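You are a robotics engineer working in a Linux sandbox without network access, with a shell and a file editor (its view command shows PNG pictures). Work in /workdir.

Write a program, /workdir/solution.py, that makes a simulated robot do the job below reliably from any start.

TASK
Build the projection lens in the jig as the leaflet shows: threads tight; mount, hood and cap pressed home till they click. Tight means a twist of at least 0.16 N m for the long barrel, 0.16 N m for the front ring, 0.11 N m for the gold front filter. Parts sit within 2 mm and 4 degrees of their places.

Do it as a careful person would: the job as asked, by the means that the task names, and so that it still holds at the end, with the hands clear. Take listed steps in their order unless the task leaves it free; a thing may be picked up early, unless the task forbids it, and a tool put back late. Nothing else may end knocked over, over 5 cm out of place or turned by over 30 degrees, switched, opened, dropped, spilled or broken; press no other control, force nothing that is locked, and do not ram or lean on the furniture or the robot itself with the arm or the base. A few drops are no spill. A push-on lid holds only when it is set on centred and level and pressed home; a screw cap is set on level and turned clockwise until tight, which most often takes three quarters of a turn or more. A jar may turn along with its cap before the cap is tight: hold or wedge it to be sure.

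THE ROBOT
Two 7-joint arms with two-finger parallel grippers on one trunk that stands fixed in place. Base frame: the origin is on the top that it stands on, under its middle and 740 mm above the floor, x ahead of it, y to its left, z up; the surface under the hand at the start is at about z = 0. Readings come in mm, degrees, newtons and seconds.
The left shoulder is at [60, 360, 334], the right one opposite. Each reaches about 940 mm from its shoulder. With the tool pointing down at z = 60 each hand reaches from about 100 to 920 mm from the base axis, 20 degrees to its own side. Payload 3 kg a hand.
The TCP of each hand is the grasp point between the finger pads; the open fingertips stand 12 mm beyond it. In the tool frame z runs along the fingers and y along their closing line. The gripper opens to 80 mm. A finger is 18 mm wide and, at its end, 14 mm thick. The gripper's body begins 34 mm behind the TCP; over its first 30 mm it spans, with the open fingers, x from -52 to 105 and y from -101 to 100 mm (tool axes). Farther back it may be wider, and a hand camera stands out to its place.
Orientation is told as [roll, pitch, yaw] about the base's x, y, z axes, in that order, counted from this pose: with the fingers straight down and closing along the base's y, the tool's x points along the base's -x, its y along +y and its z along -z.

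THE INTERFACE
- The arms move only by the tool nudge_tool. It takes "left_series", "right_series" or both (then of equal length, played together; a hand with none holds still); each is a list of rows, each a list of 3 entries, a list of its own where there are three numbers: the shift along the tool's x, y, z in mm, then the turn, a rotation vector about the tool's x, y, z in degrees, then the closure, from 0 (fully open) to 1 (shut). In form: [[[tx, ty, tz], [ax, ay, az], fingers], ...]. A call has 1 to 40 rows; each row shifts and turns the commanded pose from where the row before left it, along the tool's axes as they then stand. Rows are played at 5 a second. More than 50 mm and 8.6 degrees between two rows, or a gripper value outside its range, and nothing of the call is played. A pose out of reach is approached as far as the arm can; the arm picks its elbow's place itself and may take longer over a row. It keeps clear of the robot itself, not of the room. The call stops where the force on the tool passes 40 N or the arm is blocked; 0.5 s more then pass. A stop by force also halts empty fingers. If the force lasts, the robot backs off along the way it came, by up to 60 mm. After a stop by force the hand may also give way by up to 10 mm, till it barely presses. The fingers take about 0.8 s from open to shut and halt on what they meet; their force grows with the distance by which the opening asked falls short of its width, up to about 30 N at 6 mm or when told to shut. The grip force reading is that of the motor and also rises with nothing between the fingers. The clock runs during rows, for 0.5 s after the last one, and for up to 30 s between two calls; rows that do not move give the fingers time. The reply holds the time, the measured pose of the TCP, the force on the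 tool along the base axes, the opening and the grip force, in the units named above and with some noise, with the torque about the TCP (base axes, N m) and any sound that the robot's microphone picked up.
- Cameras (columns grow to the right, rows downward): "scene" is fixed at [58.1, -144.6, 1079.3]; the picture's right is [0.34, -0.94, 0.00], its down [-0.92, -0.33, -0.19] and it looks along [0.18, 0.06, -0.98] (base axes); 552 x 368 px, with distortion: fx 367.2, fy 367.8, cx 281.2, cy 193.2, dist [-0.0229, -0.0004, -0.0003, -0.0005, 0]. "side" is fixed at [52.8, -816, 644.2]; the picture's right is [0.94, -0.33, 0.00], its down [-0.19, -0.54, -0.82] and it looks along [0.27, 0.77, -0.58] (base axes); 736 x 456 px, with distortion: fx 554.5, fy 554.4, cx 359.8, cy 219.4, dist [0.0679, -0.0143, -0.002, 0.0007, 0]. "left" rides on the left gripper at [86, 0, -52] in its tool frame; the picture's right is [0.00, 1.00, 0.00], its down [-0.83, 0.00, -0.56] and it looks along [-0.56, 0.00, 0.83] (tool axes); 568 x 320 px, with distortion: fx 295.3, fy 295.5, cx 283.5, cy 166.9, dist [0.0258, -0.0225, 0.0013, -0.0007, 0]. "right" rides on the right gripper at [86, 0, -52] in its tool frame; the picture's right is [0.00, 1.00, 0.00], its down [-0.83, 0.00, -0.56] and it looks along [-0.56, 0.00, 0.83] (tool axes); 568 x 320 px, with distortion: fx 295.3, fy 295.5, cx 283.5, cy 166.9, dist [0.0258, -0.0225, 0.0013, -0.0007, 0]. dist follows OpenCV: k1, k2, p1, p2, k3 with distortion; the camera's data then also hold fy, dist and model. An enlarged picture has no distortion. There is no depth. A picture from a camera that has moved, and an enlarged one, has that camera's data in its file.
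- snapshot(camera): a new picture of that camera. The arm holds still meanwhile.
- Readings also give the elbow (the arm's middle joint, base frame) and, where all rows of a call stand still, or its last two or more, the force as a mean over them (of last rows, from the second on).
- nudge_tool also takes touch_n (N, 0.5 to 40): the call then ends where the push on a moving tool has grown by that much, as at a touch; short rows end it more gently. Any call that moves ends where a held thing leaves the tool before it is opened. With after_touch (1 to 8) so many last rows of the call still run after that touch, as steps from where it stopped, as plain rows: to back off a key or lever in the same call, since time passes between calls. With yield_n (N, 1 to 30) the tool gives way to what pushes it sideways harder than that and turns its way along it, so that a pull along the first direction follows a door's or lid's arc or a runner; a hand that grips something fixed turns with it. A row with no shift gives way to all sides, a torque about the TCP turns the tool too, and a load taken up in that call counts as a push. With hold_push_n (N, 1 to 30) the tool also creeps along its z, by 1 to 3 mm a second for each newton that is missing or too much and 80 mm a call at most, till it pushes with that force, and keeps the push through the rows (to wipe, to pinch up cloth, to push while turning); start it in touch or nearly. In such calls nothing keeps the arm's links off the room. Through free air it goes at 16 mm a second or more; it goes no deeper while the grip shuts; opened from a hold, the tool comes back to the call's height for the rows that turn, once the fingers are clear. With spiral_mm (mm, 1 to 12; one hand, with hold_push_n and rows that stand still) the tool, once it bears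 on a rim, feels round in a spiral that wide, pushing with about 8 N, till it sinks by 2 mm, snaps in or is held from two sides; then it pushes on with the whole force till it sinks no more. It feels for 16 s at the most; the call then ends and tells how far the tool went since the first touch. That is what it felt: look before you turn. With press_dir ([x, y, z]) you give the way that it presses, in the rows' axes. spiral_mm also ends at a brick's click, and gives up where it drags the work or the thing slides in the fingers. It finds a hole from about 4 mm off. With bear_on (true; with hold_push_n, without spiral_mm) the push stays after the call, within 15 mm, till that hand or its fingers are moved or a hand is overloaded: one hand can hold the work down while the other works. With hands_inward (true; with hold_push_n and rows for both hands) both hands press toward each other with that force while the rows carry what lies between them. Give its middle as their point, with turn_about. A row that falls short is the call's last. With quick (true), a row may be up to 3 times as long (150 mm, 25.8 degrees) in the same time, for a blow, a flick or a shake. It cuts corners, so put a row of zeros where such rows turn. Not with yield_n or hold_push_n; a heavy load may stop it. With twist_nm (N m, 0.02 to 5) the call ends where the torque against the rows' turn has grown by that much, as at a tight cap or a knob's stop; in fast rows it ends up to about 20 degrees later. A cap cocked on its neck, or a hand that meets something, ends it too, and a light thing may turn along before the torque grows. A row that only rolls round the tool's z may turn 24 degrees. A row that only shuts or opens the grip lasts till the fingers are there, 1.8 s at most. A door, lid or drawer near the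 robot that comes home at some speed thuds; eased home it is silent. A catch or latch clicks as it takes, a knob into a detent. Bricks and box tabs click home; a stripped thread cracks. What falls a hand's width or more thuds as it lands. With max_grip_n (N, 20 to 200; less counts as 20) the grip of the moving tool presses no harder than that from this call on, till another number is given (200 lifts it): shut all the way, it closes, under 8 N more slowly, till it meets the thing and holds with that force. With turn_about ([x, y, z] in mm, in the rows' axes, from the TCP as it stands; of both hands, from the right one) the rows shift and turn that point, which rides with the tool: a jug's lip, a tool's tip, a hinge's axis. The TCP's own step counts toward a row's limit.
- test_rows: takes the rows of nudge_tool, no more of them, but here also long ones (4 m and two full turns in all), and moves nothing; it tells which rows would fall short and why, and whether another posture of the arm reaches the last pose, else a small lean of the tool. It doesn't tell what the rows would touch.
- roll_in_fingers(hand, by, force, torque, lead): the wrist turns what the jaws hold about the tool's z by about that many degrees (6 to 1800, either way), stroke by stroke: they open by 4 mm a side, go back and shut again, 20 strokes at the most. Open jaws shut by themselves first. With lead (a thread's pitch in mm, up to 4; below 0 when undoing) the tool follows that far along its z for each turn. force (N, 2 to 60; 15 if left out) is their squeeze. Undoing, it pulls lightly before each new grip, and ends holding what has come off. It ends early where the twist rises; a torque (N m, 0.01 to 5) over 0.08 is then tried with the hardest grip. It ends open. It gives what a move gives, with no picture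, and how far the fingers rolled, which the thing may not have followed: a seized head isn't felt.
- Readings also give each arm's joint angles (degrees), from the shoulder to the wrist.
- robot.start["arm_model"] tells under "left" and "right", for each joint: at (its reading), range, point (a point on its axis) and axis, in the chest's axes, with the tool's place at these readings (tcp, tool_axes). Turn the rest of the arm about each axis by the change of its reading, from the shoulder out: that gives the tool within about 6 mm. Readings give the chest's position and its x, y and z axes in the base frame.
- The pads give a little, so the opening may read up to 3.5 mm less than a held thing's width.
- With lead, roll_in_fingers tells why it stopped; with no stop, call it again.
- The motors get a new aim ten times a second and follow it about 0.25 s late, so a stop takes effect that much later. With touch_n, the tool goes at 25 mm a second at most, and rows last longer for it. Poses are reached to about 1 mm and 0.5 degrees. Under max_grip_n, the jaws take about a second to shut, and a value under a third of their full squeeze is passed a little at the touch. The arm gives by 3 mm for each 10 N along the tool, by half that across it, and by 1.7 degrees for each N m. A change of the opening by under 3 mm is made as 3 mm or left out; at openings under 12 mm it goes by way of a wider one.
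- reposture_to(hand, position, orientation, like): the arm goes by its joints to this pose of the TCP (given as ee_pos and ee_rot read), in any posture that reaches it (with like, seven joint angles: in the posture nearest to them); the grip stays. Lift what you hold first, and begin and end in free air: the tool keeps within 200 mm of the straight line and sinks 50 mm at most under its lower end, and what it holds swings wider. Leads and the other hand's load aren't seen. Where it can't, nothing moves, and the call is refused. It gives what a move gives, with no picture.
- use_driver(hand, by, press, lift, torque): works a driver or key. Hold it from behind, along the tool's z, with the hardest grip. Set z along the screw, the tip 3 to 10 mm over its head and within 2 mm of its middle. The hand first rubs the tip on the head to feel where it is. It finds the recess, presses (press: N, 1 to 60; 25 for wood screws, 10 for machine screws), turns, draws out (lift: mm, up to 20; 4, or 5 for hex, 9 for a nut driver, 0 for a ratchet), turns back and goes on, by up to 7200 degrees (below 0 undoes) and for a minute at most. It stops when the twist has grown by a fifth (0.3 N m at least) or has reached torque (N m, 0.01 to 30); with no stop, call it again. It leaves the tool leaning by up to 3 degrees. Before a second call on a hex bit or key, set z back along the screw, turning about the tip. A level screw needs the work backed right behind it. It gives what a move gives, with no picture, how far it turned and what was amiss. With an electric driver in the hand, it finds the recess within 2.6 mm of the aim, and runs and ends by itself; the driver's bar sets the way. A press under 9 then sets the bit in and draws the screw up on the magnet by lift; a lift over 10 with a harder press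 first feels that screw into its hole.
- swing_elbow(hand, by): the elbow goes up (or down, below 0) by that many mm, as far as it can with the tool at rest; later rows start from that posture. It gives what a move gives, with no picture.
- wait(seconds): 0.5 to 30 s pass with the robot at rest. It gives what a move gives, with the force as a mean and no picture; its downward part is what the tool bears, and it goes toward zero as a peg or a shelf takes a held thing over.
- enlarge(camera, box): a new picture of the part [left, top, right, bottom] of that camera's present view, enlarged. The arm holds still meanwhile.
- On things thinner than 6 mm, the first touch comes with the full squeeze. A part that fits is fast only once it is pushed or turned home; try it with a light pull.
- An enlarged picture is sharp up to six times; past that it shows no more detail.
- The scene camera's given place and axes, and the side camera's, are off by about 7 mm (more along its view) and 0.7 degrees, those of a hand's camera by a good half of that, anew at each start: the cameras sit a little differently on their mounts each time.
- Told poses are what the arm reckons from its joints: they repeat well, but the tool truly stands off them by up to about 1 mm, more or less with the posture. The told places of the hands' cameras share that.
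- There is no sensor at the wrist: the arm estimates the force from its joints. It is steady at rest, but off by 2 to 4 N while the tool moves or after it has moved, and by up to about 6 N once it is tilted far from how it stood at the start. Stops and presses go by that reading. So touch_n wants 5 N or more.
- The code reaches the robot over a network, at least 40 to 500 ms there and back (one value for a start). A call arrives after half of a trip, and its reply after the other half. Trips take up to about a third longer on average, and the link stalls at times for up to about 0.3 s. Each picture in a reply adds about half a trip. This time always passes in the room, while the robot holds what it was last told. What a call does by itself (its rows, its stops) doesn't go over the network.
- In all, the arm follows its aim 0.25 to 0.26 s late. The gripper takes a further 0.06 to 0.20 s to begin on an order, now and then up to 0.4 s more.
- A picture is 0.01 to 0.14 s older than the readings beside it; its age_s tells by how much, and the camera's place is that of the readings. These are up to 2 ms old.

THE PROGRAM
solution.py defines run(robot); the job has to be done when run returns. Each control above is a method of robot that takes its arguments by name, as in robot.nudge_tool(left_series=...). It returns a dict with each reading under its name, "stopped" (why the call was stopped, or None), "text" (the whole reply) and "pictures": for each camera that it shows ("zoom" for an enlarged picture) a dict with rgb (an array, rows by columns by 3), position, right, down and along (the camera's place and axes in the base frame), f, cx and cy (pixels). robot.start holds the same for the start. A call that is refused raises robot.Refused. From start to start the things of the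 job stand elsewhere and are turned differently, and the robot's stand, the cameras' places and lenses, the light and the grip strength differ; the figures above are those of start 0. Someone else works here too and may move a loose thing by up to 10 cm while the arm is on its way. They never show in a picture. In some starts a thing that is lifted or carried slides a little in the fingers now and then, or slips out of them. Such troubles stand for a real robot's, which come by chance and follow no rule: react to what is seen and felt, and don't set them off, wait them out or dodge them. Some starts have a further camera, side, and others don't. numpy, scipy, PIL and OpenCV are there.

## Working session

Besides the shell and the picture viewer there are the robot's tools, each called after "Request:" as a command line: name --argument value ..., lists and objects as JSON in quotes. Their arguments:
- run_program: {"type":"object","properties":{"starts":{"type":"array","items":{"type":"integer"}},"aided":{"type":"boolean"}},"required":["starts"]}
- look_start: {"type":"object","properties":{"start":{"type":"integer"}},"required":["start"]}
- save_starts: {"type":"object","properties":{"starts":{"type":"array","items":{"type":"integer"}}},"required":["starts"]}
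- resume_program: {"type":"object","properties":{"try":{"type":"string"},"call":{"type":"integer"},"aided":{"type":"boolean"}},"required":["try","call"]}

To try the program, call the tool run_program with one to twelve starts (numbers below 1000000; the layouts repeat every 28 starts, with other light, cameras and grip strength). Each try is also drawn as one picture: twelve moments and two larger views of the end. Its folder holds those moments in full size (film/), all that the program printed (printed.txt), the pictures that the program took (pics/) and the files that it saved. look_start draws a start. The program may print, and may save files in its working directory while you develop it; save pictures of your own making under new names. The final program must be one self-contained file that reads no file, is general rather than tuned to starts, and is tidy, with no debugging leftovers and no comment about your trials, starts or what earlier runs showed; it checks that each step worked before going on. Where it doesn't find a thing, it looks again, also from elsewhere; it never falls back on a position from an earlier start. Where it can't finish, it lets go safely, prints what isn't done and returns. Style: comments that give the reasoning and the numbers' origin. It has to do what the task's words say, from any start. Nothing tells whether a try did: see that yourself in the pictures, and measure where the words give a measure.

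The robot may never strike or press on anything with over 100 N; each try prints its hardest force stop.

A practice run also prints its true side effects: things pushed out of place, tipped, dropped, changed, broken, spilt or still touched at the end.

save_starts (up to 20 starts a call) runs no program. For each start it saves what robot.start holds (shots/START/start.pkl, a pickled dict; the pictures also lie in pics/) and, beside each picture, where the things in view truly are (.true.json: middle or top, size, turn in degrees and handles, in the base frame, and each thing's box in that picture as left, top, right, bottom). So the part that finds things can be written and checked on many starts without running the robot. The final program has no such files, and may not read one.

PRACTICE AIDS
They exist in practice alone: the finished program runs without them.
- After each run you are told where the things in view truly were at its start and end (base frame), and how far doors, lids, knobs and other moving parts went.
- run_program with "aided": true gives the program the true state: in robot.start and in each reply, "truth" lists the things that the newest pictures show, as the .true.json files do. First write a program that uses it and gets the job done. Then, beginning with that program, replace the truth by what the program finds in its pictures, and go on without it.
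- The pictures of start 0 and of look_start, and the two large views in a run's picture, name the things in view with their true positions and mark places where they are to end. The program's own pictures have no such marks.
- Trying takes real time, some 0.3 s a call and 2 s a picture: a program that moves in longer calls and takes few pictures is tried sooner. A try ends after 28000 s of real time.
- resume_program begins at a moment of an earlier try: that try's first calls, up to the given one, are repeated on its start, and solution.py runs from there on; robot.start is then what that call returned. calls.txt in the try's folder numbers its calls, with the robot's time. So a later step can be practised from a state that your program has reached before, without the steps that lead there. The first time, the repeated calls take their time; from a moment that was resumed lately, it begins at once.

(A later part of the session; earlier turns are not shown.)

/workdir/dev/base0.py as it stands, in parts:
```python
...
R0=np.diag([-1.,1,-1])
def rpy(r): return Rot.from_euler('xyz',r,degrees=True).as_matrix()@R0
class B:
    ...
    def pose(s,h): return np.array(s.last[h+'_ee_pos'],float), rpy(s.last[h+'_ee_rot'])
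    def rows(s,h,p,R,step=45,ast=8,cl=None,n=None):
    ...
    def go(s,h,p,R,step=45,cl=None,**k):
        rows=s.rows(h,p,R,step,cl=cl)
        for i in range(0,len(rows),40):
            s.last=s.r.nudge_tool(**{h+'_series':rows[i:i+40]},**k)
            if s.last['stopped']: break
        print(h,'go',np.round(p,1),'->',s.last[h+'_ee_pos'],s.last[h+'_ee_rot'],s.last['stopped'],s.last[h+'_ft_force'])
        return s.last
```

```bash
cd /workdir
cat >> dev/base0.py <<'E'
def proj(p,P):
    d=np.array(P,float)-p['position']; z=d@p['along']
    return p['cx']+p['f']*(d@p['right'])/z, p['cy']+p['f']*(d@p['down'])/z
CAMP=np.array([86.,0,-52]); CAMZ=np.array([-.562,0,.827])
def lookpose(target,dist,R,off=0):
    a=np.radians(34.2-off); d=np.array([-np.sin(a),0,np.cos(a)])
    return np.array(target,float)-R@(CAMP+dist*d)
def zoomat(robot,h,c,half,p=None):
    if p is None: p=robot.snapshot(camera=h)['pictures'][h]
    u,v=proj(p,c); z=(np.array(c)-p['position'])@p['along']; hh=min(159,max(27,half*p['f']/z)); w=hh*568/320
    u=np.clip(u,w,568-w); v=np.clip(v,hh,320-hh)
    return robot.enlarge(camera=h,box=[int(u-w),int(v-hh),int(u+w),int(v+hh)])['pictures']['zoom']
E
cat dev/base0.py > solution.py; cat >> solution.py <<'E'
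import pickle
def run(robot):
    b=B(robot); out=[]
    b.go('left',[400,450,330],rpy([0,0,0]))
    J=[395,-15,12]
    for h in ('right','left'):
        for yaw,pit,d in ((0,0,200),(0,20,170),(0,-15,200),(60,10,200),(120,10,200),(-60,10,200),(-120,10,200),(0,34,230)):
            R=Rot.from_euler('z',yaw,degrees=True).as_matrix()@rpy([0,pit,0])
            if yaw==-60: b.go(h,lookpose(J,d,rpy([0,0,0])),rpy([0,0,0]))
            b.go(h,lookpose(J,d,R),R)
            out.append((h,zoomat(robot,h,J,50),b.pose(h),b.last[h+'_joint angles']))
        b.go(h,[400,-450 if h=='right' else 450,330],rpy([0,0,0]))
    # mast
    for h,R,t in (('right',Rot.from_euler('z',135,degrees=True).as_matrix()@rpy([0,-15,0]),[0,0,60]),):
        b.go(h,[400,-150,300],rpy([0,0,90]))
        b.go(h,lookpose(t,380,R),R); robot.snapshot(camera=h)
        b.go(h,[300,-50,250],rpy([0,0,90]))
        b.go(h,[220,0,30],rpy([0,0,90]))  if 0 else 0
        for tgt in ([100,0,15],[80,0,15],[60,0,15],[40,0,15],[0,0,150],[-40,0,250],[60,250,15],[60,200,15]):
            print(tgt,robot.test_rows(right_series=b.rows(h,[tgt[0],tgt[1],250],rpy([0,0,90]),n=4)+[[[0,0,(250-tgt[2])/10],[0,0,0],0]]*10)['text'])
    pickle.dump(out,open('jig.pkl','wb'))
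E
```

```text
(no output)
```

Request:
run_program --starts '[0]'

```text
start 0: the program ran to its end; ended at 68 s after 65 calls; force stops 0; side effects: none; picture: runs/006_start0/film.png
truly, at the start (base frame, mm): gold lens cell middle [562.0, 285.0, 8.0], turned -54.0 degrees; spacer ring middle [241.0, 339.0, 7.0], turned -113.0 degrees; red lens cell middle [257.0, 126.0, 8.0], turned 122.0 degrees; aperture stop middle [426.0, 222.0, 7.0], turned 176.0 degrees; green lens cell middle [423.0, 120.0, 8.0], turned 1.0 degrees; spacer ring middle [449.0, 333.0, 7.0], turned -62.0 degrees; blue lens cell middle [501.0, 208.0, 8.0], turned -94.0 degrees; aperture ring middle [294.0, -163.0, 8.0], turned 2.0 degrees; orange trim ring middle [501.0, -157.0, 6.0], turned 3.0 degrees; ribbed focus ring middle [381.0, -413.0, 22.0], turned 17.0 degrees; square lens mount middle [336.0, 267.0, 10.0], turned 5.0 degrees; long barrel middle [129.0, -74.0, 25.0], turned 36.0 degrees; front ring middle [185.0, -275.0, 10.0], turned 172.0 degrees; gold front filter middle [402.0, -247.0, 7.0], turned -144.0 degrees; lens hood middle [617.0, -376.0, 14.0], turned 122.0 degrees; white lens cap middle [407.0, -155.0, 8.0], turned -84.0 degrees
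truly, at the end (base frame, mm): gold lens cell middle [562.0, 285.0, 8.0], turned -54.0 degrees; spacer ring middle [241.0, 339.0, 7.0], turned -113.0 degrees; red lens cell middle [257.0, 126.0, 8.0], turned 122.0 degrees; aperture stop middle [426.0, 222.0, 7.0], turned 176.0 degrees; green lens cell middle [423.0, 120.0, 8.0], turned 1.0 degrees; spacer ring middle [449.0, 333.0, 7.0], turned -62.0 degrees; blue lens cell middle [501.0, 208.0, 8.0], turned -94.0 degrees; aperture ring middle [294.0, -163.0, 8.0], turned 2.0 degrees; orange trim ring middle [501.0, -157.0, 6.0], turned 3.0 degrees; ribbed focus ring middle [381.0, -413.0, 22.0], turned 17.0 degrees; square lens mount middle [336.0, 267.0, 10.0], turned 5.0 degrees; long barrel middle [129.0, -74.0, 25.0], turned 36.0 degrees; front ring middle [185.0, -275.0, 10.0], turned 172.0 degrees; gold front filter middle [402.0, -247.0, 7.0], turned -144.0 degrees; lens hood middle [617.0, -376.0, 14.0], turned 122.0 degrees; white lens cap middle [407.0, -155.0, 8.0], turned -84.0 degrees
9, -1.0, 0.3]
left go [398.2 -20.5 128.3] -> [398.5, -20.0, 127.5] [0.0, 10.0, 119.7] None [-0.8, -1.1, 2.1]
left go [368.6 -15.  125.4] -> [368.5, -15.4, 125.6] [0.3, 0.3, 0.2] None [0.6, 0.0, 2.9]
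left go [391.8  -9.5 128.3] -> [391.1, -9.7, 128.8] [-0.2, 10.0, -60.1] None [0.5, -1.7, 1.1]
left go [398.2  -9.5 128.3] -> [398.0, -10.0, 129.0] [0.2, 9.9, -120.2] None [0.3, -0.8, 1.7]
left go [436.4 -15.  150.8] -> [436.8, -14.5, 151.1] [-0.1, 33.9, 0.2] None [-1.2, -0.6, 1.5]
left go [400 450 330] -> [399.5, 450.6, 330.1] [0.0, -0.1, -0.3] None [0.3, -0.5, 1.8]
right go [ 400 -150  300] -> [399.0, -150.0, 300.4] [-0.3, 0.0, 90.2] None [0.1, -1.3, -1.5]
right go [ 135.1 -135.1  280.3] -> [135.3, -135.3, 280.4] [-0.3, -15.1, 135.0] None [0.3, -1.2, 0.2]
right go [300 -50 250] -> [299.7, -50.9, 249.8] [0.5, 0.3, 90.0] None [0.1, -0.3, -0.1]
[100, 0, 15] right hand would fall short: row 9, 10, 11, 12, 13, 14 (row 9: the arm would meet the robot's body; short by 10.0 mm and 0.0 degrees; no clear posture reaches the last pose from here)
[80, 0, 15] right hand would fall short: row 5, 6, 7, 8, 9, 10, 11, 12, 13, 14 (row 5: the arm would meet the robot's body; short by 9.0 mm and 0.0 degrees; no clear posture reaches the last pose from here)
[60, 0, 15] right hand would fall short: row 4, 5, 6, 7, 8, 9, 10, 11, 12, 13, 14 (row 4: the arm would meet the robot's body; short by 18.0 mm and 0.0 degrees; no clear posture reaches the last pose from here)
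[40, 0, 15] right hand would fall short: row 4, 5, 6, 7, 8, 9, 10, 11, 12, 13, 14 (row 4: the arm would meet the robot's body; short by 39.0 mm and 0.0 degrees; no clear posture reaches the last pose from here)
[0, 0, 150] right hand would fall short: row 4, 5, 6, 7, 8, 9, 10, 11, 12, 13, 14 (row 4: the arm would meet the robot's body; short by 78.0 mm and 0.0 degrees; no clear posture reaches the last pose from here)
[-40, 0, 250] right hand would fall short: row 3, 4, 5, 6, 7, 8, 9, 10, 11, 12, 13, 14 (row 3: the arm would meet the robot's body; short by 32.0 mm and 0.0 degrees; no clear posture reaches the last pose from here)
[60, 250, 15] right hand would fall short: row 4, 5, 6, 7, 8, 9, 10, 11, 12, 13, 14 (row 4: the arm would meet the other arm; short by 80.0 mm and 0.0 degrees; no clear posture reaches the last pose from here)
[60, 200, 15] right hand would fall short: row 4, 5, 6, 7, 8 (row 4: the arm would meet the other arm; short by 65.0 mm and 0.0 degrees; another posture of the arm reaches the last pose)
```

```bash
cd /workdir; cat > dev/sheet.py <<'E'
import cv2,numpy as np,sys,glob
def sheet(ims,name,cols=3,size=None):
    ims=[cv2.resize(i,size) if size else i for i in ims]
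    H=max(i.shape[0] for i in ims);W=max(i.shape[1] for i in ims)
    ims=[cv2.copyMakeBorder(i,0,H-i.shape[0],0,W-i.shape[1],0) for i in ims]
    while len(ims)%cols: ims.append(ims[0]*0)
    cv2.imwrite(name,np.vstack([np.hstack(ims[i:i+cols]) for i in range(0,len(ims),cols)]))
if __name__=='__main__':
    ims=[]
    for f in sys.argv[3:]:
        im=cv2.imread(f); cv2.putText(im,f.split('/')[-1][:-4],(4,14),0,.45,(0,255,255),1); ims.append(im)
    sheet(ims,sys.argv[1],int(sys.argv[2]))
E
F=$(ls runs/006_start0/pics/*zoom.png | head -8); python3 dev/sheet.py pics/a.png 3 $F $(ls runs/006_start0/pics/*right.png | tail -1)
```

```text
(no output)
```

View /workdir/pics/a.png

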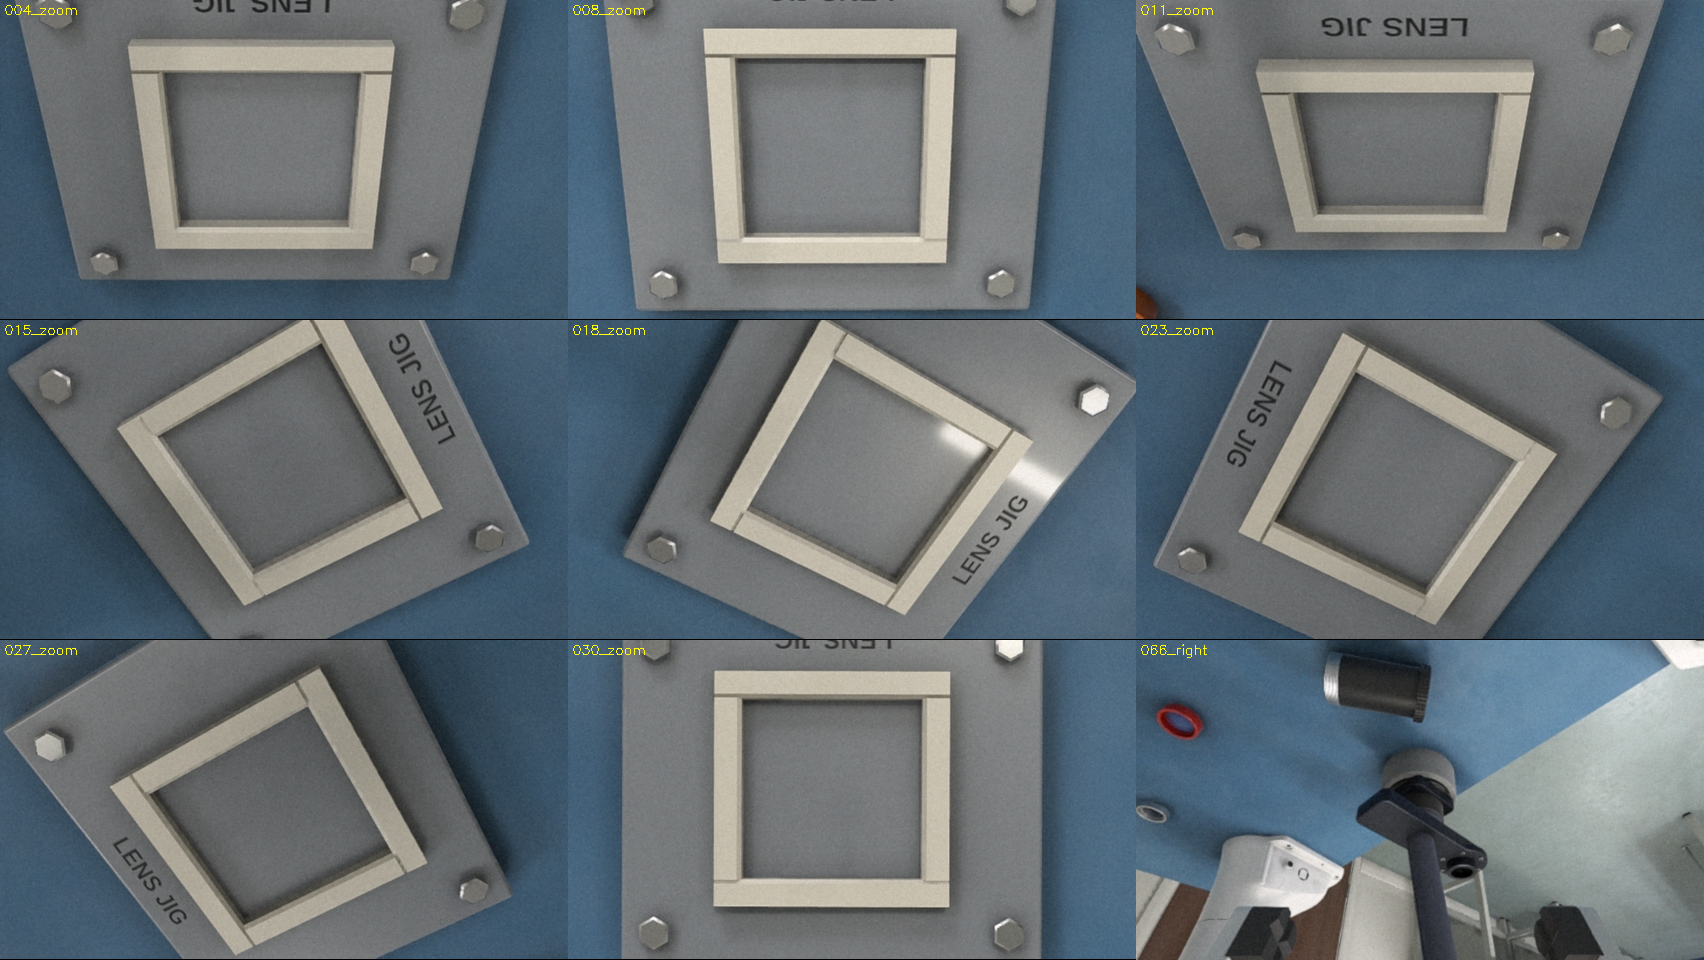

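```bash
cd /workdir; cat > dev/vis0.py <<'E'
import numpy as np, cv2, math, pickle, json
from scipy.spatial.transform import Rotation as Rot
from scipy.optimize import least_squares
class Pic:
    def __init__(s,d,fix=None):
        s.d=d; s.rgb=cv2.GaussianBlur(d['rgb'].astype(np.float32),(0,0),.8)
        s.C0=np.array(d['position'],float); s.R0=Rot.from_matrix(np.array([d['right'],d['down'],d['along']],float).T).as_matrix()
        s.f,s.c=d['f'],np.array([d['cx'],d['cy']]); s.h,s.w=s.rgb.shape[:2]; s.fix(fix)
    def fix(s,e):
        e=np.zeros(6) if e is None else e
        s.C=s.C0+s.R0@e[:3]; s.R=s.R0@Rot.from_rotvec(np.radians(e[3:])).as_matrix()
    def px(s,P):
        q=(np.asarray(P,float)-s.C)@s.R
        return s.c+s.f*q[...,:2]/q[...,2:]
    def plane(s,uv,z):
        uv=np.asarray(uv,float); d=np.concatenate([(uv-s.c)/s.f,np.ones(uv.shape[:-1]+(1,))],-1)@s.R.T
        return s.C+d*((z-s.C[2])/d[...,2:])
    def at(s,uv):
        sh=uv.shape[:-1]; m=uv.reshape(sh[0],-1,2).astype(np.float32)
        return cv2.remap(s.rgb,m[...,0],m[...,1],cv2.INTER_LINEAR,borderMode=cv2.BORDER_REPLICATE).reshape(sh+(3,))
    def normals(s,P,T):
        u=s.px(P); t=s.px(P+.05*T)-u; t/=np.linalg.norm(t,axis=1,keepdims=True)+1e-12
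        return u,np.stack([t[:,1],-t[:,0]],1),t
    def profile(s,u,n,t,reach,step=.5,wide=2):
        k=np.arange(-reach-1,reach+1+1e-6,step)
        pr=sum(s.at(u[:,None]+k[None,:,None]*n[:,None]+j*t[:,None]) for j in (-wide,0,wide))/3
        return k,pr
    def edges(s,P,T,reach,w=None):
        u,n,t=s.normals(P,T); k,pr=s.profile(u,n,t,reach)
        g=(pr[:,4:]-pr[:,:-4])/2; k=k[2:-2]
        g=np.linalg.norm(g,axis=2) if w is None else (g*w[:,None,:]).sum(2)
        i=np.clip(g.argmax(1),1,len(k)-2); r=np.arange(len(u))
        a,b,c=g[r,i-1],g[r,i],g[r,i+1]
        off=k[i]+.5*np.clip(.5*(a-c)/np.minimum(a-2*b+c,-1e-6),-1,1)
        ok=(b>=a)&(b>=c)&(u[:,0]>3)&(u[:,0]<s.w-4)&(u[:,1]>3)&(u[:,1]<s.h-4)
        return u+off[:,None]*n,n,b*ok
def load(f):
    d=json.load(open(f[:-4]+'.json')); d['rgb']=cv2.imread(f)[...,::-1].copy(); return d
E
cat > t4.py <<'E'
import sys; sys.path.insert(0,'dev')
from vis0 import *
from sheet import sheet
D=pickle.load(open(sys.argv[1],'rb'))
def model(j,dim,C):
    a,b,dzp,dzc,px,py,dzt=dim
    Rz=Rot.from_euler('z',j[3],degrees=True).as_matrix(); c=Rz.T@(C-j[:3]); P=[];T=[];W=[]
    s=np.linspace(-.8,.8,14)
    for n in np.array([[1,0,0],[0,1,0],[-1,0,0],[0,-1,0.]]):
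        t=np.cross([0,0,1],n); d=c@n
        P.append(n*a+np.outer(s*a,t)-[0,0,dzp if d>a else 0]); T.append(np.tile(t,(14,1))); W+= [1]*14
        P.append(n*b+np.outer(s*b,t)-[0,0,dzp if d<b else dzc]); T.append(np.tile(-t,(14,1))); W+=[1]*14
        e,o=(px,py) if n[0] else (py,px)
        P.append(n*e+np.outer(s*o,t)-[0,0,dzt if d>e else dzp]); T.append(np.tile(t,(14,1))); W+=[.3]*14
    return np.vstack(P)@Rz.T+j[:3],np.vstack(T)@Rz.T,np.array(W)
for h in('right','left'):
    pics=[Pic(d[1]) for d in D if d[0]==h]
    x=np.r_[np.zeros(6),395,-15,12,0, 35.5,27.5,4,1,50,63,12]
    # coarse per view init
    offs=[]
    for p in pics:
        g=p.rgb.sum(2); m=((p.rgb[...,0]-p.rgb[...,2]>8)&(g>330)).astype(np.uint8)
        m=cv2.morphologyEx(m,cv2.MORPH_OPEN,np.ones((3,3)))
        c=max(cv2.findContours(m,0,1)[0],key=cv2.contourArea)[:,0]
        r=cv2.minAreaRect(p.plane(c,12)[:,:2].astype(np.float32)); offs.append(np.r_[r[0],12,(r[2]+45)%90-45])
    E=[]
    for p,j in zip(pics,offs):
        for reach in(8,4,3):
            P,T,W=model(j,x[10:],p.C); u,n,g=p.edges(P,T,reach if reach>0 else 3); w=W*(g>3)
            r=least_squares(lambda q:w*((p.px(model(q,x[10:],p.C)[0])-u)*n).sum(1),j,loss='soft_l1',f_scale=.5); j=r.x
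        E.append((u,n,w))
    for it in range(2):
      def res(x):
        o=[]
        for i,(p,(u,n,w)) in enumerate(zip(pics,E)):
            p.fix(x[:6]); j=x[6:10].copy(); dj=x[17+3*i:20+3*i]; j[:3]+=dj
            o.append(w*((p.px(model(j,x[10:17],p.C)[0])-u)*n).sum(1)); o.append(dj*1.0)
        return np.concatenate(o)
      if it==0: x=np.r_[x,np.zeros(3*len(pics))]
      r=least_squares(res,x,loss='soft_l1',f_scale=.5); x=r.x
      E=[]
      for i,p in enumerate(pics):
        p.fix(x[:6]); j=x[6:10].copy(); j[:3]+=x[17+3*i:20+3*i]; P,T,W=model(j,x[10:17],p.C); u,n,g=p.edges(P,T,3); E.append((u,n,W*(g>3)))
    print(h,np.round(x[:6],2),np.round(x[6:10],2),np.round(x[10:17],2),np.median(abs(r.fun)));print(np.round(x[17:].reshape(-1,3),2).T)
E
python3 t4.py runs/006_start0/jig.pkl
```

```text
right [-0.81  0.76  5.95  0.68  0.77 -0.92] [390.16 -19.78  14.     0.99] [35.41 27.38  1.76 -0.28 48.46 62.9  28.63] 0.16633268089520653
[[-0.41  0.57 -0.22  0.76 -7.33  0.36  0.44 -0.65]
 [-0.07 -0.22 -0.32 -0.16  0.24 -0.06  0.31  0.32]
 [ 0.33 -0.01  0.58  0.2  -0.56 -0.32 -0.33  0.09]]
left [ 0.53 -1.37  2.42 -0.77  0.18 -0.34] [390.81 -19.44  14.35   0.41] [35.17 26.98  1.11  2.4  49.34 61.99 -9.31] 0.08519004420769721
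[[-0.08 -1.22  0.56 -0.74 -0.04  1.48 -0.4   1.18]
 [-0.09 -0.09 -0.3  -0.12  0.08  0.03  0.38  0.14]
 [-0.03 -0.29 -0.45  0.28  0.66 -0.36  0.3   0.01]]
```

```bash
cd /workdir; cat > t4b.py <<'E'
import sys; sys.path.insert(0,'dev')
from vis0 import *
from sheet import sheet
D=pickle.load(open('runs/006_start0/jig.pkl','rb'))
ims=[]
for i in (0,2,7):
    im=D[i][1]['rgb'][...,::-1]
    x,y={0:(110,20),2:(100,50),7:(125,15)}[i]
    ims.append(cv2.resize(im[y:y+100,x:x+100],None,fx=5,fy=5,interpolation=cv2.INTER_CUBIC))
for i in (0,2,7):
    im=D[i][1]['rgb'][...,::-1]
    x,y={0:(130,170),2:(130,160),7:(125,190)}[i]
    ims.append(cv2.resize(im[y:y+100,x:x+100],None,fx=5,fy=5,interpolation=cv2.INTER_CUBIC))
sheet(ims,'pics/a.png',3)
print(D[0][1]['rgb'].shape,D[0][1]['f'],D[0][1]['cx'],D[0][1]['cy'],D[0][1]['rgb'][-2:,:5])
E
python3 t4b.py
```

```text
(319, 568, 3) 642.5 282.5 166.9 [[[ 57  74  96]
  [ 58  79 102]
  [ 57  80 101]
  [ 57  80  99]
  [ 55  77  97]]

 [[ 56  75  92]
  [ 55  76  94]
  [ 60  82 100]
  [ 62  86 103]
  [ 55  77  98]]]
```

View /workdir/pics/a.png

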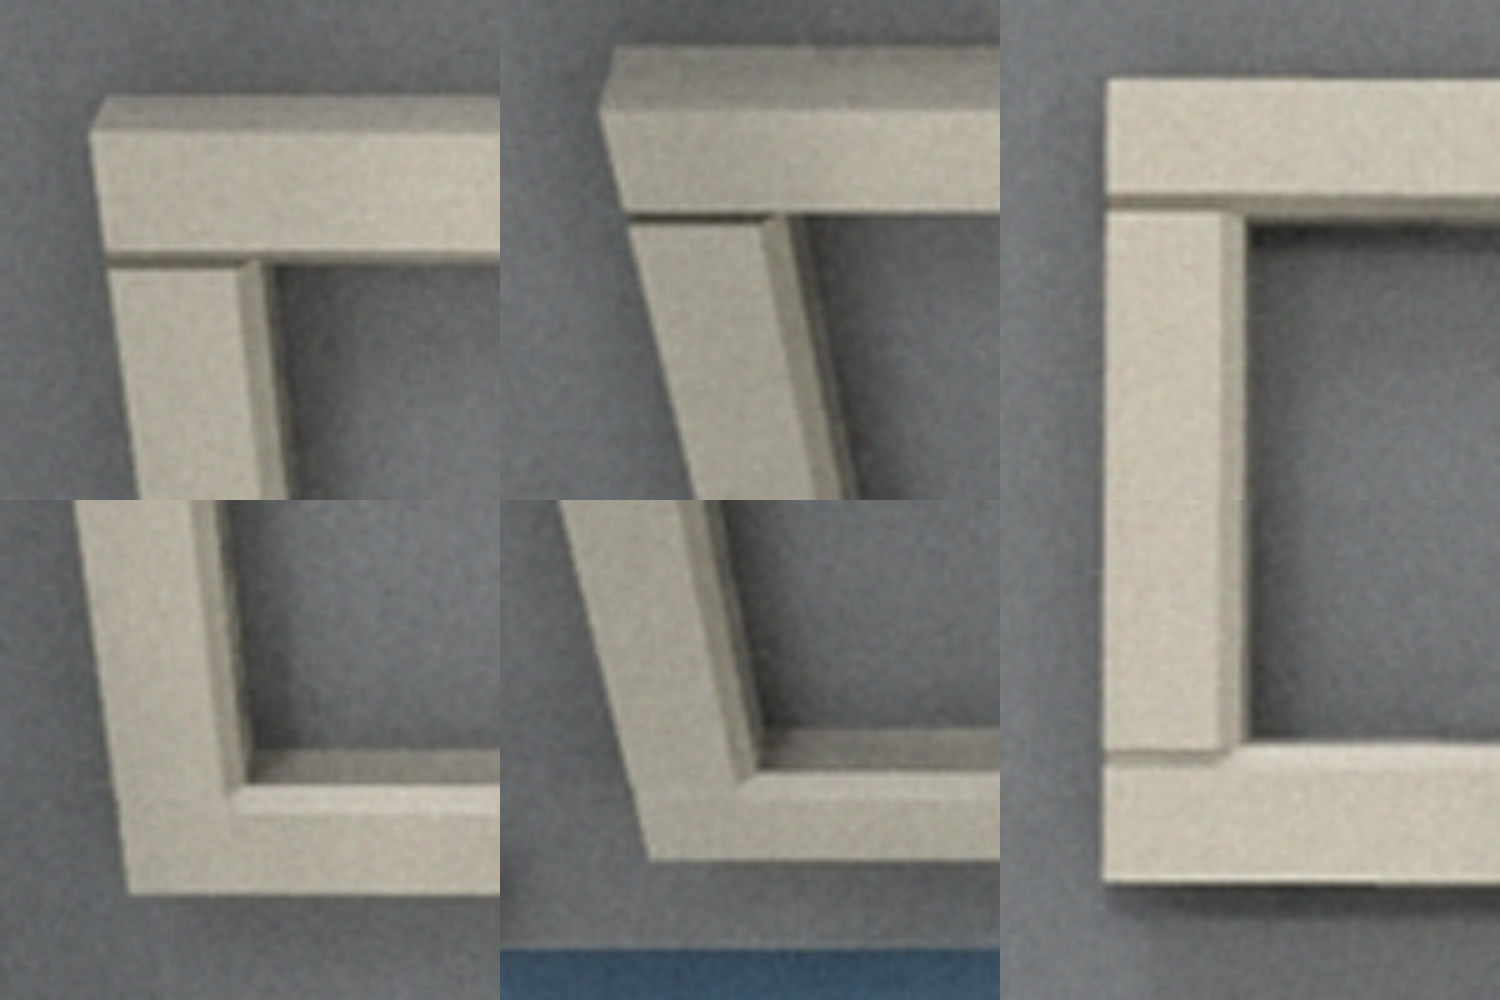

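```bash
cd /workdir; cat > t5.py <<'E'
import json,numpy as np
P=[]
for s in range(28):
    for t in json.load(open(f'shots/{s}/pics/000_scene.true.json'))['things']:
        x,y=t['centre'][:2]; dl=np.hypot(x-60,y-360); dr=np.hypot(x-60,y+360); dm=np.hypot(x,y)
        own=min(dl,dr)
        if own<290 or dm<190 or own>600: P.append((x,y))
P=sorted(P); Q=[]
for p in P:
    if all(np.hypot(p[0]-q[0],p[1]-q[1])>28 for q in Q): Q.append(p)
print(len(P),len(Q)); open('dev/hard.txt','w').write(repr(Q))
E
python3 t5.py
cat dev/base0.py > solution.py; echo "HARD=$(cat dev/hard.txt)" >> solution.py; cat >> solution.py <<'E'
def RR(yaw,pit=0): return Rot.from_euler('z',yaw,degrees=True).as_matrix()@rpy([0,pit,0])
def mkrows(poses):
    out=[]
    for (p0,R0_),(p1,R1) in zip(poses,poses[1:]):
        out.append([(R0_.T@(np.array(p1)-p0)).tolist(),Rot.from_matrix(R0_.T@R1).as_rotvec(degrees=True).tolist(),0])
    return out
def run(robot):
    b=B(robot); res={}
    for h,o,sg in (('left','right',1),('right','left',-1)):
        b.go(o,[500,-sg*480,350],rpy([0,0,0])); b.go(h,[400,0,120],rpy([0,0,0]))
        p0=b.pose(h)
        for x,y in HARD:
            r=np.hypot(x-60,y-sg*360); az=np.degrees(np.arctan2(y-sg*360,x-60)); s=''
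            if r>830: res[(x,y),h]='far'; continue
            for rel in (-100,-60,-30,0,30,60,100,140,180):
                yaw=az-sg*rel
                mid=np.array([(400+x)/2+20,y/2,120.])
                poses=[p0,(np.array([400,0,120.]),RR(yaw/2)),(mid,RR(yaw)),(np.array([x,y,90.]),RR(yaw)),(np.array([x,y,14.]),RR(yaw))]
                t=robot.test_rows(**{h+'_series':mkrows(poses)})['text']
                s+='O' if 'every row' in t else 'b' if "robot's body" in t else 'a' if 'other arm' in t else 'j' if 'at its end' in t else 's' if 'itself' in t else '?'
                if s[-1]=='?': res['q']=t
            res[(x,y),h]=s
    with open('reach.txt','w') as f:
        for p in HARD: print(p,res[p,'left'],res[p,'right'],file=f)
        print(res.get('q'),file=f)
E
```

```text
137 72
```

Request:
run_program --starts '[0]' --aided true

```text
start 0: the program ran to its end; ended at 139 s after 1264 calls; force stops 0; side effects: none; picture: runs/007_start0/film.png
truly, at the start (base frame, mm): gold lens cell middle [562.0, 285.0, 8.0], turned -54.0 degrees; spacer ring middle [241.0, 339.0, 7.0], turned -113.0 degrees; red lens cell middle [257.0, 126.0, 8.0], turned 122.0 degrees; aperture stop middle [426.0, 222.0, 7.0], turned 176.0 degrees; green lens cell middle [423.0, 120.0, 8.0], turned 1.0 degrees; spacer ring middle [449.0, 333.0, 7.0], turned -62.0 degrees; blue lens cell middle [501.0, 208.0, 8.0], turned -94.0 degrees; aperture ring middle [294.0, -163.0, 8.0], turned 2.0 degrees; orange trim ring middle [501.0, -157.0, 6.0], turned 3.0 degrees; ribbed focus ring middle [381.0, -413.0, 22.0], turned 17.0 degrees; square lens mount middle [336.0, 267.0, 10.0], turned 5.0 degrees; long barrel middle [129.0, -74.0, 25.0], turned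 36.0 degrees; front ring middle [185.0, -275.0, 10.0], turned 172.0 degrees; gold front filter middle [402.0, -247.0, 7.0], turned -144.0 degrees; lens hood middle [617.0, -376.0, 14.0], turned 122.0 degrees; white lens cap middle [407.0, -155.0, 8.0], turned -84.0 degrees
truly, at the end (base frame, mm): gold lens cell middle [562.0, 285.0, 8.0], turned -54.0 degrees; spacer ring middle [241.0, 339.0, 7.0], turned -113.0 degrees; red lens cell middle [257.0, 126.0, 8.0], turned 122.0 degrees; aperture stop middle [426.0, 222.0, 7.0], turned 176.0 degrees; green lens cell middle [423.0, 120.0, 8.0], turned 1.0 degrees; spacer ring middle [449.0, 333.0, 7.0], turned -62.0 degrees; blue lens cell middle [501.0, 208.0, 8.0], turned -94.0 degrees; aperture ring middle [294.0, -163.0, 8.0], turned 2.0 degrees; orange trim ring middle [501.0, -157.0, 6.0], turned 3.0 degrees; ribbed focus ring middle [381.0, -413.0, 22.0], turned 17.0 degrees; square lens mount middle [336.0, 267.0, 10.0], turned 5.0 degrees; long barrel middle [129.0, -74.0, 25.0], turned 36.0 degrees; front ring middle [185.0, -275.0, 10.0], turned 172.0 degrees; gold front filter middle [402.0, -247.0, 7.0], turned -144.0 degrees; lens hood middle [617.0, -376.0, 14.0], turned 122.0 degrees; white lens cap middle [407.0, -155.0, 8.0], turned -84.0 degrees
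right go [ 500 -480  350] -> [500.9, -480.0, 350.1] [0.0, 0.0, 0.1] None [0.3, -0.5, -1.2]
left go [400   0 120] -> [399.2, 0.2, 120.1] [0.1, 0.0, -0.1] None [1.0, -0.3, 2.0]
left go [500 480 350] -> [499.0, 480.4, 348.9] [-0.1, 0.1, 0.0] None [0.5, -1.2, 1.5]
right go [400   0 120] -> [400.4, -0.7, 120.6] [0.0, 0.0, 0.1] None [0.4, 0.2, -0.7]
```

```bash
cd /workdir; cat runs/$(ls runs | tail -1)/reach.txt | paste - - | column -t -s $'\t'
```

```text
bash: column: command not found
```

```bash
cd /workdir; cat runs/$(ls runs | tail -1)/reach.txt | paste - - -
```

```text
(21.0, 188.0) jjjjjjjbb baaaaabab	(78.0, 180.0) jjjjjjjjb abaaaabab	(79.0, -131.0) bOOOOOOOO jjjjjjjjb
(82.0, 73.0) jjbjjjjbj bbbObbOOO	(87.0, -71.0) bbbObbOOO bbbjjjjbj	(100.0, -7.0) bbObbOOOb bObbbOOOb
(101.0, -234.0) abbaaabba jjjjjjjjb	(102.0, 226.0) jjjjjjjjb abbaaabba	(103.0, -38.0) ObObbOOOb bObbOOObb
(103.0, 158.0) jjjjjjjjb OOOOOOOOb	(117.0, 40.0) bOObOOOOb ObOObOOOO	(124.0, 128.0) jjjjjjjjb OOOOOOOOO
(129.0, -74.0) OOOOOOOOO OOOOOOOOO	(140.0, -251.0) bbbbaabbb jjjjjjjjj	(150.0, -31.0) OOOOOOOOO OOOOOOOOO
(151.0, 36.0) OOOOOOOOO OOOOOOOOO	(153.0, -209.0) ObbOOObbO jjjjjjjjb	(155.0, 113.0) OOOOOOOOb OOOOOOOOO
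(161.0, -143.0) OOOOOOOOO jjjjjjjjb	(162.0, 211.0) jjjjjjjjb bbbOOObbO	(167.0, -90.0) OOOOOOOOO jjjjjjjjj
(172.0, 175.0) jjjjjjjjb OOOOOOOOO	(174.0, -298.0) bbbbbbbbb jjjjjjjjj	(177.0, 3.0) OOOOOOOOO OOOOOOOOO
(183.0, -244.0) bbbbOObbb jjjjjjjjj	(183.0, -180.0) OOOOOOOOO jjjjjjjjb	(184.0, -350.0) aabbbaabb jjjjjjjjj
(189.0, 105.0) jjjjjjjbj OOOOOOOOO	(191.0, -150.0) OOOOOOOOO jjjjjjjjb	(198.0, -278.0) bbbbbOObb jjjjjjjjj
(199.0, 191.0) jjjjjjjjb OOOOOOOOO	(201.0, 161.0) jjjjjjjjb OOOOOOOOO	(207.0, 339.0) jjjjjjjjj abbbbaabb
(208.0, -309.0) babbbOabb jjjjjjjjj	(208.0, 273.0) jjjjjjjjj bObbOOObb	(211.0, -195.0) OOOOOOOOO jjjjjjjjb
(217.0, -336.0) babbbOObb jjjjjjjjj	(217.0, 245.0) jjjjjjjjb bObbOOObb	(224.0, -256.0) bObbOOObb jjjjjjjjj
(227.0, 203.0) jjjjjjjjb OOOOOOOOO	(230.0, -400.0) aaabbaaab jjjjjjjjj	(234.0, -164.0) OOOOOOOOO OOOOOOOOb
(237.0, -439.0) abaaaaaaa jjjjjjjjj	(238.0, -470.0) far jjjjjjjjj	(241.0, 339.0) jjjjjjjjj aaObaOOOb
(246.0, 302.0) jjjjjjjjj bOObOOOOb	(252.0, -294.0) bOObOOOOb jjjjjjjjj	(254.0, 267.0) jjjjjjjjj OOOOOOOOO
(254.0, 504.0) bbbbbbbbb far	(260.0, 214.0) jjjjjjjjb OOOOOOOOO	(267.0, -168.0) OOOOOOOOO OOOOjjjjb
(268.0, 183.0) OOOOOOOOb OOOOOOOOO	(269.0, -207.0) OOOOOOOOO OOOOOOOOb	(273.0, -257.0) OOOOOOOOO jjjjjjjjj
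(277.0, 362.0) jjjjjjjjj OOOOOOOOO	(285.0, -371.0) OOOOOOOOO jjjjjjjjj	(285.0, -325.0) OOOOOOOOO jjjjjjjjj
(294.0, -434.0) ????????? bbbbbbbbj	(298.0, -286.0) OOOOOOOOO jjjjjjjjj	(305.0, 379.0) jjjjjjjjj OOOOOOOOO
(309.0, 312.0) OOOOOOOOj OOOOOOOOO	(310.0, 254.0) OOOOOOOOb OOOOOOOOO	(310.0, 416.0) OOOOOOOOj ?????????
(312.0, -380.0) OOOOOOOOO OOOOOOOOj	(314.0, -410.0) ????????? OOOOOOOOj	(314.0, -248.0) OOOOOOOOO OOOOOjjjj
(324.0, -470.0) far OOOjjjjjj	(329.0, -331.0) OOOOOOOOO OOOOOOOOj	(331.0, -287.0) OOOOOOOOO OOOOjjjjj
(334.0, 401.0) OOOjjjjjj ?????????	(339.0, 283.0) OOOOjjjjj OOOOOOOOO	(341.0, -430.0) far OOOOjjjjj
right hand would fall short: row 3, 4 (row 3: the arm is stretched; short by 5.0 mm and 0.0 degrees; no clear posture reaches the last pose from here; it does with the tool turned by [28.0, -10.0, 0.0] degrees about the base axes)		
```

```bash
cd /workdir; cat >> dev/base0.py <<'E'
def RR(yaw,pit=0): return Rot.from_euler('z',yaw,degrees=True).as_matrix()@rpy([0,pit,0])
def mkrows(poses):
    out=[]
    for (p0,R0_),(p1,R1) in zip(poses,poses[1:]):
        out.append([(R0_.T@(np.array(p1)-p0)).tolist(),Rot.from_matrix(R0_.T@R1).as_rotvec(degrees=True).tolist(),0])
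    return out
E
cat dev/base0.py > solution.py; cat >> solution.py <<'E'
HARD=[(21,188),(78,180),(101,-234),(102,226),(140,-251),(174,-298),(184,-350),(207,339),(230,-400),(238,-470),(254,504),(294,-434),(208,-309),(162,211),(246,302)]
def run(robot):
    b=B(robot); f=open('reach.txt','w')
    for h,o,sg in (('left','right',1),('right','left',-1)):
        b.go(o,[500,-sg*480,350],rpy([0,0,0])); b.go(h,[400,0,120],rpy([0,0,0]))
        p0=b.pose(h)
        for x,y in HARD:
            r=np.hypot(x-60,y-sg*360); az=np.degrees(np.arctan2(y-sg*360,x-60)); s=''
            own=r<350
            for pit in ((15,25,35,45) if own else (15,30)):
              for rel in ((-60,-30,0,30,60) if own else (-110,-80,-40,0,40,80,110,150,190)):
                yaw=az-sg*rel; R=RR(yaw,pit); g=np.array([x,y,17.]); hv=g-70*R[:,2]
                if own: mid=np.r_[np.array([60,sg*360])+400*np.array([np.cos(np.radians(az*.6)),np.sin(np.radians(az*.6))]),110]
                else: mid=np.array([max(x,250)+30,y*.7,120.])
                poses=[p0,(np.array([400,0,120.]),RR(yaw/2)),(mid,R),(hv,R),(g,R)]
                t=robot.test_rows(**{h+'_series':mkrows(poses)})['text']
                c='O' if 'every row' in t else 'b' if "robot's body" in t else 'a' if 'other arm' in t else 'j' if 'at its end' in t else 's' if 'itself' in t else 'f' if 'stretched' in t else '?'
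                s+=c.upper() if 'another posture' in t else c
              s+=' '
            print(h[0],(x,y),int(r),s,file=f)
    f.close()
    b.go('right',[450,-100,200],rpy([0,0,0]))
    for pit in (45,60,-35):
        b.go('right',[250,-20,100],RR(-20,pit) if pit>0 else RR(90,0)); 
        if pit<0: b.go('right',[250,0,120],RR(160,pit)) if 0 else b.go('right',[250,0,120],RR(100,pit))
        p,R=b.pose('right'); b.go('right',[p[0],p[1],5],R,step=5,touch_n=6)
        b.go('right',[p[0],p[1],120],R)
E
```

```text
(no output)
```

Request:
run_program --starts '[0]' --aided true

```text
start 0: the program ran to its end; ended at 97 s after 585 calls; force stops 1, the hardest at 40 N; side effects: none; picture: runs/008_start0/film.png
truly, at the start (base frame, mm): gold lens cell middle [562.0, 285.0, 8.0], turned -54.0 degrees; spacer ring middle [241.0, 339.0, 7.0], turned -113.0 degrees; red lens cell middle [257.0, 126.0, 8.0], turned 122.0 degrees; aperture stop middle [426.0, 222.0, 7.0], turned 176.0 degrees; green lens cell middle [423.0, 120.0, 8.0], turned 1.0 degrees; spacer ring middle [449.0, 333.0, 7.0], turned -62.0 degrees; blue lens cell middle [501.0, 208.0, 8.0], turned -94.0 degrees; aperture ring middle [294.0, -163.0, 8.0], turned 2.0 degrees; orange trim ring middle [501.0, -157.0, 6.0], turned 3.0 degrees; ribbed focus ring middle [381.0, -413.0, 22.0], turned 17.0 degrees; square lens mount middle [336.0, 267.0, 10.0], turned 5.0 degrees; long barrel middle [129.0, -74.0, 25.0], turned 36.0 degrees; front ring middle [185.0, -275.0, 10.0], turned 172.0 degrees; gold front filter middle [402.0, -247.0, 7.0], turned -144.0 degrees; lens hood middle [617.0, -376.0, 14.0], turned 122.0 degrees; white lens cap middle [407.0, -155.0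, 8.0], turned -84.0 degrees
truly, at the end (base frame, mm): gold lens cell middle [562.0, 285.0, 8.0], turned -54.0 degrees; spacer ring middle [241.0, 339.0, 7.0], turned -113.0 degrees; red lens cell middle [257.0, 126.0, 8.0], turned 122.0 degrees; aperture stop middle [426.0, 222.0, 7.0], turned 176.0 degrees; green lens cell middle [423.0, 120.0, 8.0], turned 1.0 degrees; spacer ring middle [449.0, 333.0, 7.0], turned -62.0 degrees; blue lens cell middle [501.0, 208.0, 8.0], turned -94.0 degrees; aperture ring middle [294.0, -163.0, 8.0], turned 2.0 degrees; orange trim ring middle [501.0, -157.0, 6.0], turned 3.0 degrees; ribbed focus ring middle [381.0, -413.0, 22.0], turned 17.0 degrees; square lens mount middle [336.0, 267.0, 10.0], turned 5.0 degrees; long barrel middle [126.0, -70.0, 25.0], turned 114.0 degrees; front ring middle [185.0, -275.0, 10.0], turned 172.0 degrees; gold front filter middle [402.0, -247.0, 7.0], turned -144.0 degrees; lens hood middle [617.0, -376.0, 14.0], turned 122.0 degrees; white lens cap middle [407.0, -155.0, 8.0], turned -84.0 degrees
right go [ 500 -480  350] -> [499.9, -480.8, 349.8] [0.2, 0.0, 0.2] None [0.1, 0.0, -0.5]
left go [400   0 120] -> [399.0, -0.6, 119.9] [0.1, 0.0, 0.0] None [1.6, -1.3, 2.9]
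left go [500 480 350] -> [501.2, 481.5, 349.6] [-0.1, 0.1, 0.0] None [0.2, -0.7, 1.6]
right go [400   0 120] -> [401.3, -0.7, 121.9] [0.0, 0.0, 0.1] None [0.2, -0.4, -0.4]
right go [ 450 -100  200] -> [449.3, -100.6, 199.4] [0.1, 0.0, 0.1] None [-0.3, 0.8, -0.2]
right go [250 -20 100] -> [250.4, -18.9, 100.2] [-0.1, 45.1, -20.6] None [-1.0, -0.9, -0.5]
right go [250.4 -18.9   5. ] -> [250.9, -18.8, 14.9] [0.0, 45.0, -20.5] stopped in row 20 (right hand): the force on the tool changed by as much as was asked; the commanded pose now lies on the row's line, as far along as the tool got [1.7, -2.4, -0.2]
right go [250.4 -18.9 120. ] -> [250.0, -17.6, 119.8] [-0.3, 45.0, -20.4] None [-0.8, -0.6, -2.9]
right go [250 -20 100] -> [249.9, -20.4, 100.0] [0.0, 60.2, -19.9] None [-1.0, -0.9, -2.0]
right go [249.9 -20.4   5. ] -> [249.3, -19.9, 22.3] [0.0, 59.8, -20.0] stopped in row 17 (right hand): the force on the tool changed by as much as was asked; the commanded pose now lies on the row's line, as far along as the tool got [-0.5, -2.3, -0.9]
right go [249.9 -20.4 120. ] -> [250.4, -21.2, 120.5] [0.2, 60.2, -20.0] None [0.6, -1.8, -2.7]
right go [250 -20 100] -> [249.4, -19.7, 100.4] [0.0, -0.3, 90.2] None [-0.5, -0.8, -1.2]
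right go [250   0 120] -> [250.9, 0.2, 119.1] [0.3, -35.0, 99.6] None [-0.3, -0.8, 0.5]
right go [2.509e+02 2.000e-01 5.000e+00] -> [250.5, 0.1, 24.9] [0.7, -34.8, 99.4] stopped in row 21 (right hand): the force on the tool passed its limit at 40 N (the readings are from after the stop); the commanded pose is now the measured one [-0.6, -1.8, -0.6]
right go [2.509e+02 2.000e-01 1.200e+02] -> [251.3, 0.7, 119.3] [0.7, -34.9, 99.1] None [0.5, -1.1, -0.3]
```

```bash
cd /workdir; cat runs/$(ls runs | tail -1)/reach.txt
```

```text
l (21, 188) 176 jjjjb OOOOb OObBb OBbBb 
l (78, 180) 180 jJjjB OOOOB OOOBB OOObB 
l (101, -234) 595 bbbaaabba bbbaaabbb 
l (102, 226) 140 jjjjb jjbjb bjbbb bOOOb 
l (140, -251) 616 bbbaaaabb bbbaaaabb 
l (174, -298) 667 aabaaaabb bbbaaaabb 
l (184, -350) 720 aaaaaaabb bbfbaaabb 
l (207, 339) 148 jjjjj jbbbj bbbOb OOOOb 
l (230, -400) 778 Obfaaaabb Offfaaabb 
l (238, -470) 848 ffffaaaab ffffaaaab 
l (254, 504) 241 OOOOO OOOOO OOOOO OOOOO 
l (294, -434) 827 fffffaaOO fffffaaOO 
l (208, -309) 685 bbbbaaabb bbObaaabb 
l (162, 211) 180 jJjjJ OOOOB OOOOO OOOOO 
l (246, 302) 194 JOOOJ OOOOO OOOOO OOOOO 
r (21, 188) 549 bbaaaabbb bbaaabbBO 
r (78, 180) 540 bbbaaabOb ObbaaabbO 
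r (101, -234) 132 jjjjj jjjjb bbbbb bbbbb 
r (102, 226) 587 bbbaaabbb bbbaaabbb 
r (140, -251) 135 jjjjb jjbjb bjbjb bbbbb 
r (174, -298) 129 jjjjj bbjjj bbjbb bbbbb 
r (184, -350) 124 jjbbj jbbbj bbjbb bbbbb 
r (207, 339) 714 abbaaaabb bbfbaaabb 
r (230, -400) 174 jjbbj OOOOB OOOOO OOOOO 
r (238, -470) 209 JOOOJ OOOOO OOOOO OOOOO 
r (254, 504) 885 ffffaaaaf ffffaaaab 
r (294, -434) 245 OOOOO OOOOO OOOOO OOOOO 
r (208, -309) 156 jjjjj jbbbj bOOOb OOOOb 
r (162, 211) 580 bObaaaabO OObbaabbO 
r (246, 302) 687 OOOaAAAbb OOOfaaabO 
```

```bash
cd /workdir; python3 - <<'E'
import json,numpy as np
for s in range(28):
    o=[]
    for t in json.load(open(f'shots/{s}/pics/000_scene.true.json'))['things']:
        x,y=t['centre'][:2]; d=min(np.hypot(x-60,y-360),np.hypot(x-60,y+360))
        if d<185 or np.hypot(x,y)<125: o.append(f"{t['name']}({x:.0f},{y:.0f}) {d:.0f}")
    if o: print(s,o)
E
cat dev/base0.py > solution.py; cat >> solution.py <<'E'
HARD=[(21,188),(101,-234),(102,226),(140,-251),(174,-298),(184,-350),(207,339),(208,-309)]
def code(t):
    c='O' if 'every row' in t else 'b' if "robot's body" in t else 'a' if 'other arm' in t else 'j' if 'at its end' in t else 's' if 'itself' in t else 'f' if 'stretched' in t else '?'
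    return c.upper() if 'another posture' in t else c
def run(robot):
    b=B(robot); f=open('reach.txt','w')
    for h,o,sg in (('left','right',1),('right','left',-1)):
      for park in ([500,-sg*480,350],[330,-sg*660,350]):
        b.go(o,park,rpy([0,0,0])); b.go(h,[400,0,120],rpy([0,0,0]))
        p0=b.pose(h)
        for x,y in HARD:
            r=np.hypot(x-60,y-sg*360); az=np.degrees(np.arctan2(y-sg*360,x-60)); s=''
            own=r<350
            if own and park[0]<400: continue
            to=np.degrees(np.arctan2(-sg*360-y,60-x)); to=az+(to-az+180)%360-180
            for pit in ((40,46,52) if own else (0,-10,-20)):
              for rel in (-30,-15,0,15,30):
                yaw=(az if own else to)-sg*rel; R=RR(yaw,pit); g=np.array([x,y,17.]); hv=g-70*R[:,2]
                if own: mid=np.r_[np.array([60,sg*360])+400*np.array([np.cos(np.radians(az*.6)),np.sin(np.radians(az*.6))]),110]
                else: mid=np.array([x+100,y*.7,120.])
                poses=[p0,(np.array([400,0,120.]),RR(yaw/2)),(mid,R),(hv,R),(g,R)]
                s+=code(robot.test_rows(**{h+'_series':mkrows(poses)})['text'])
              s+=' '
            print(h[0],park[0],(x,y),int(r),s,file=f)
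    f.close()
E
```

```text
0 ['spacer ring(241,339) 182', 'front ring(185,-275) 151']
1 ['spacer ring(106,223) 145']
3 ['lens hood(164,-257) 146']
6 ['ribbed focus ring(183,-244) 169']
8 ['green lens cell(21,188) 176', 'spacer ring(117,40) 325', 'aperture ring(223,-298) 174']
9 ['aperture stop(208,273) 172', 'aperture ring(216,-300) 167', 'gold front filter(87,-71) 290']
10 ['aperture ring(184,-350) 124']
11 ['green lens cell(78,180) 181', 'ribbed focus ring(153,-209) 177']
12 ['aperture stop(82,73) 288']
13 ['blue lens cell(162,211) 181', 'orange trim ring(209,-334) 151']
14 ['aperture ring(198,-278) 161']
15 ['red lens cell(102,226) 140', 'lens hood(217,-336) 159']
16 ['spacer ring(118,224) 148']
17 ['orange trim ring(101,-234) 133']
18 ['aperture stop(209,293) 163', 'orange trim ring(140,-251) 135']
21 ['spacer ring(103,-38) 325']
22 ['orange trim ring(174,-298) 130']
23 ['aperture ring(190,-326) 134']
24 ['green lens cell(207,339) 148', 'orange trim ring(93,-62) 300', 'front ring(160,-252) 147']
25 ['aperture ring(230,-400) 175', 'gold front filter(208,-309) 157']
26 ['gold lens cell(100,-7) 355']
```

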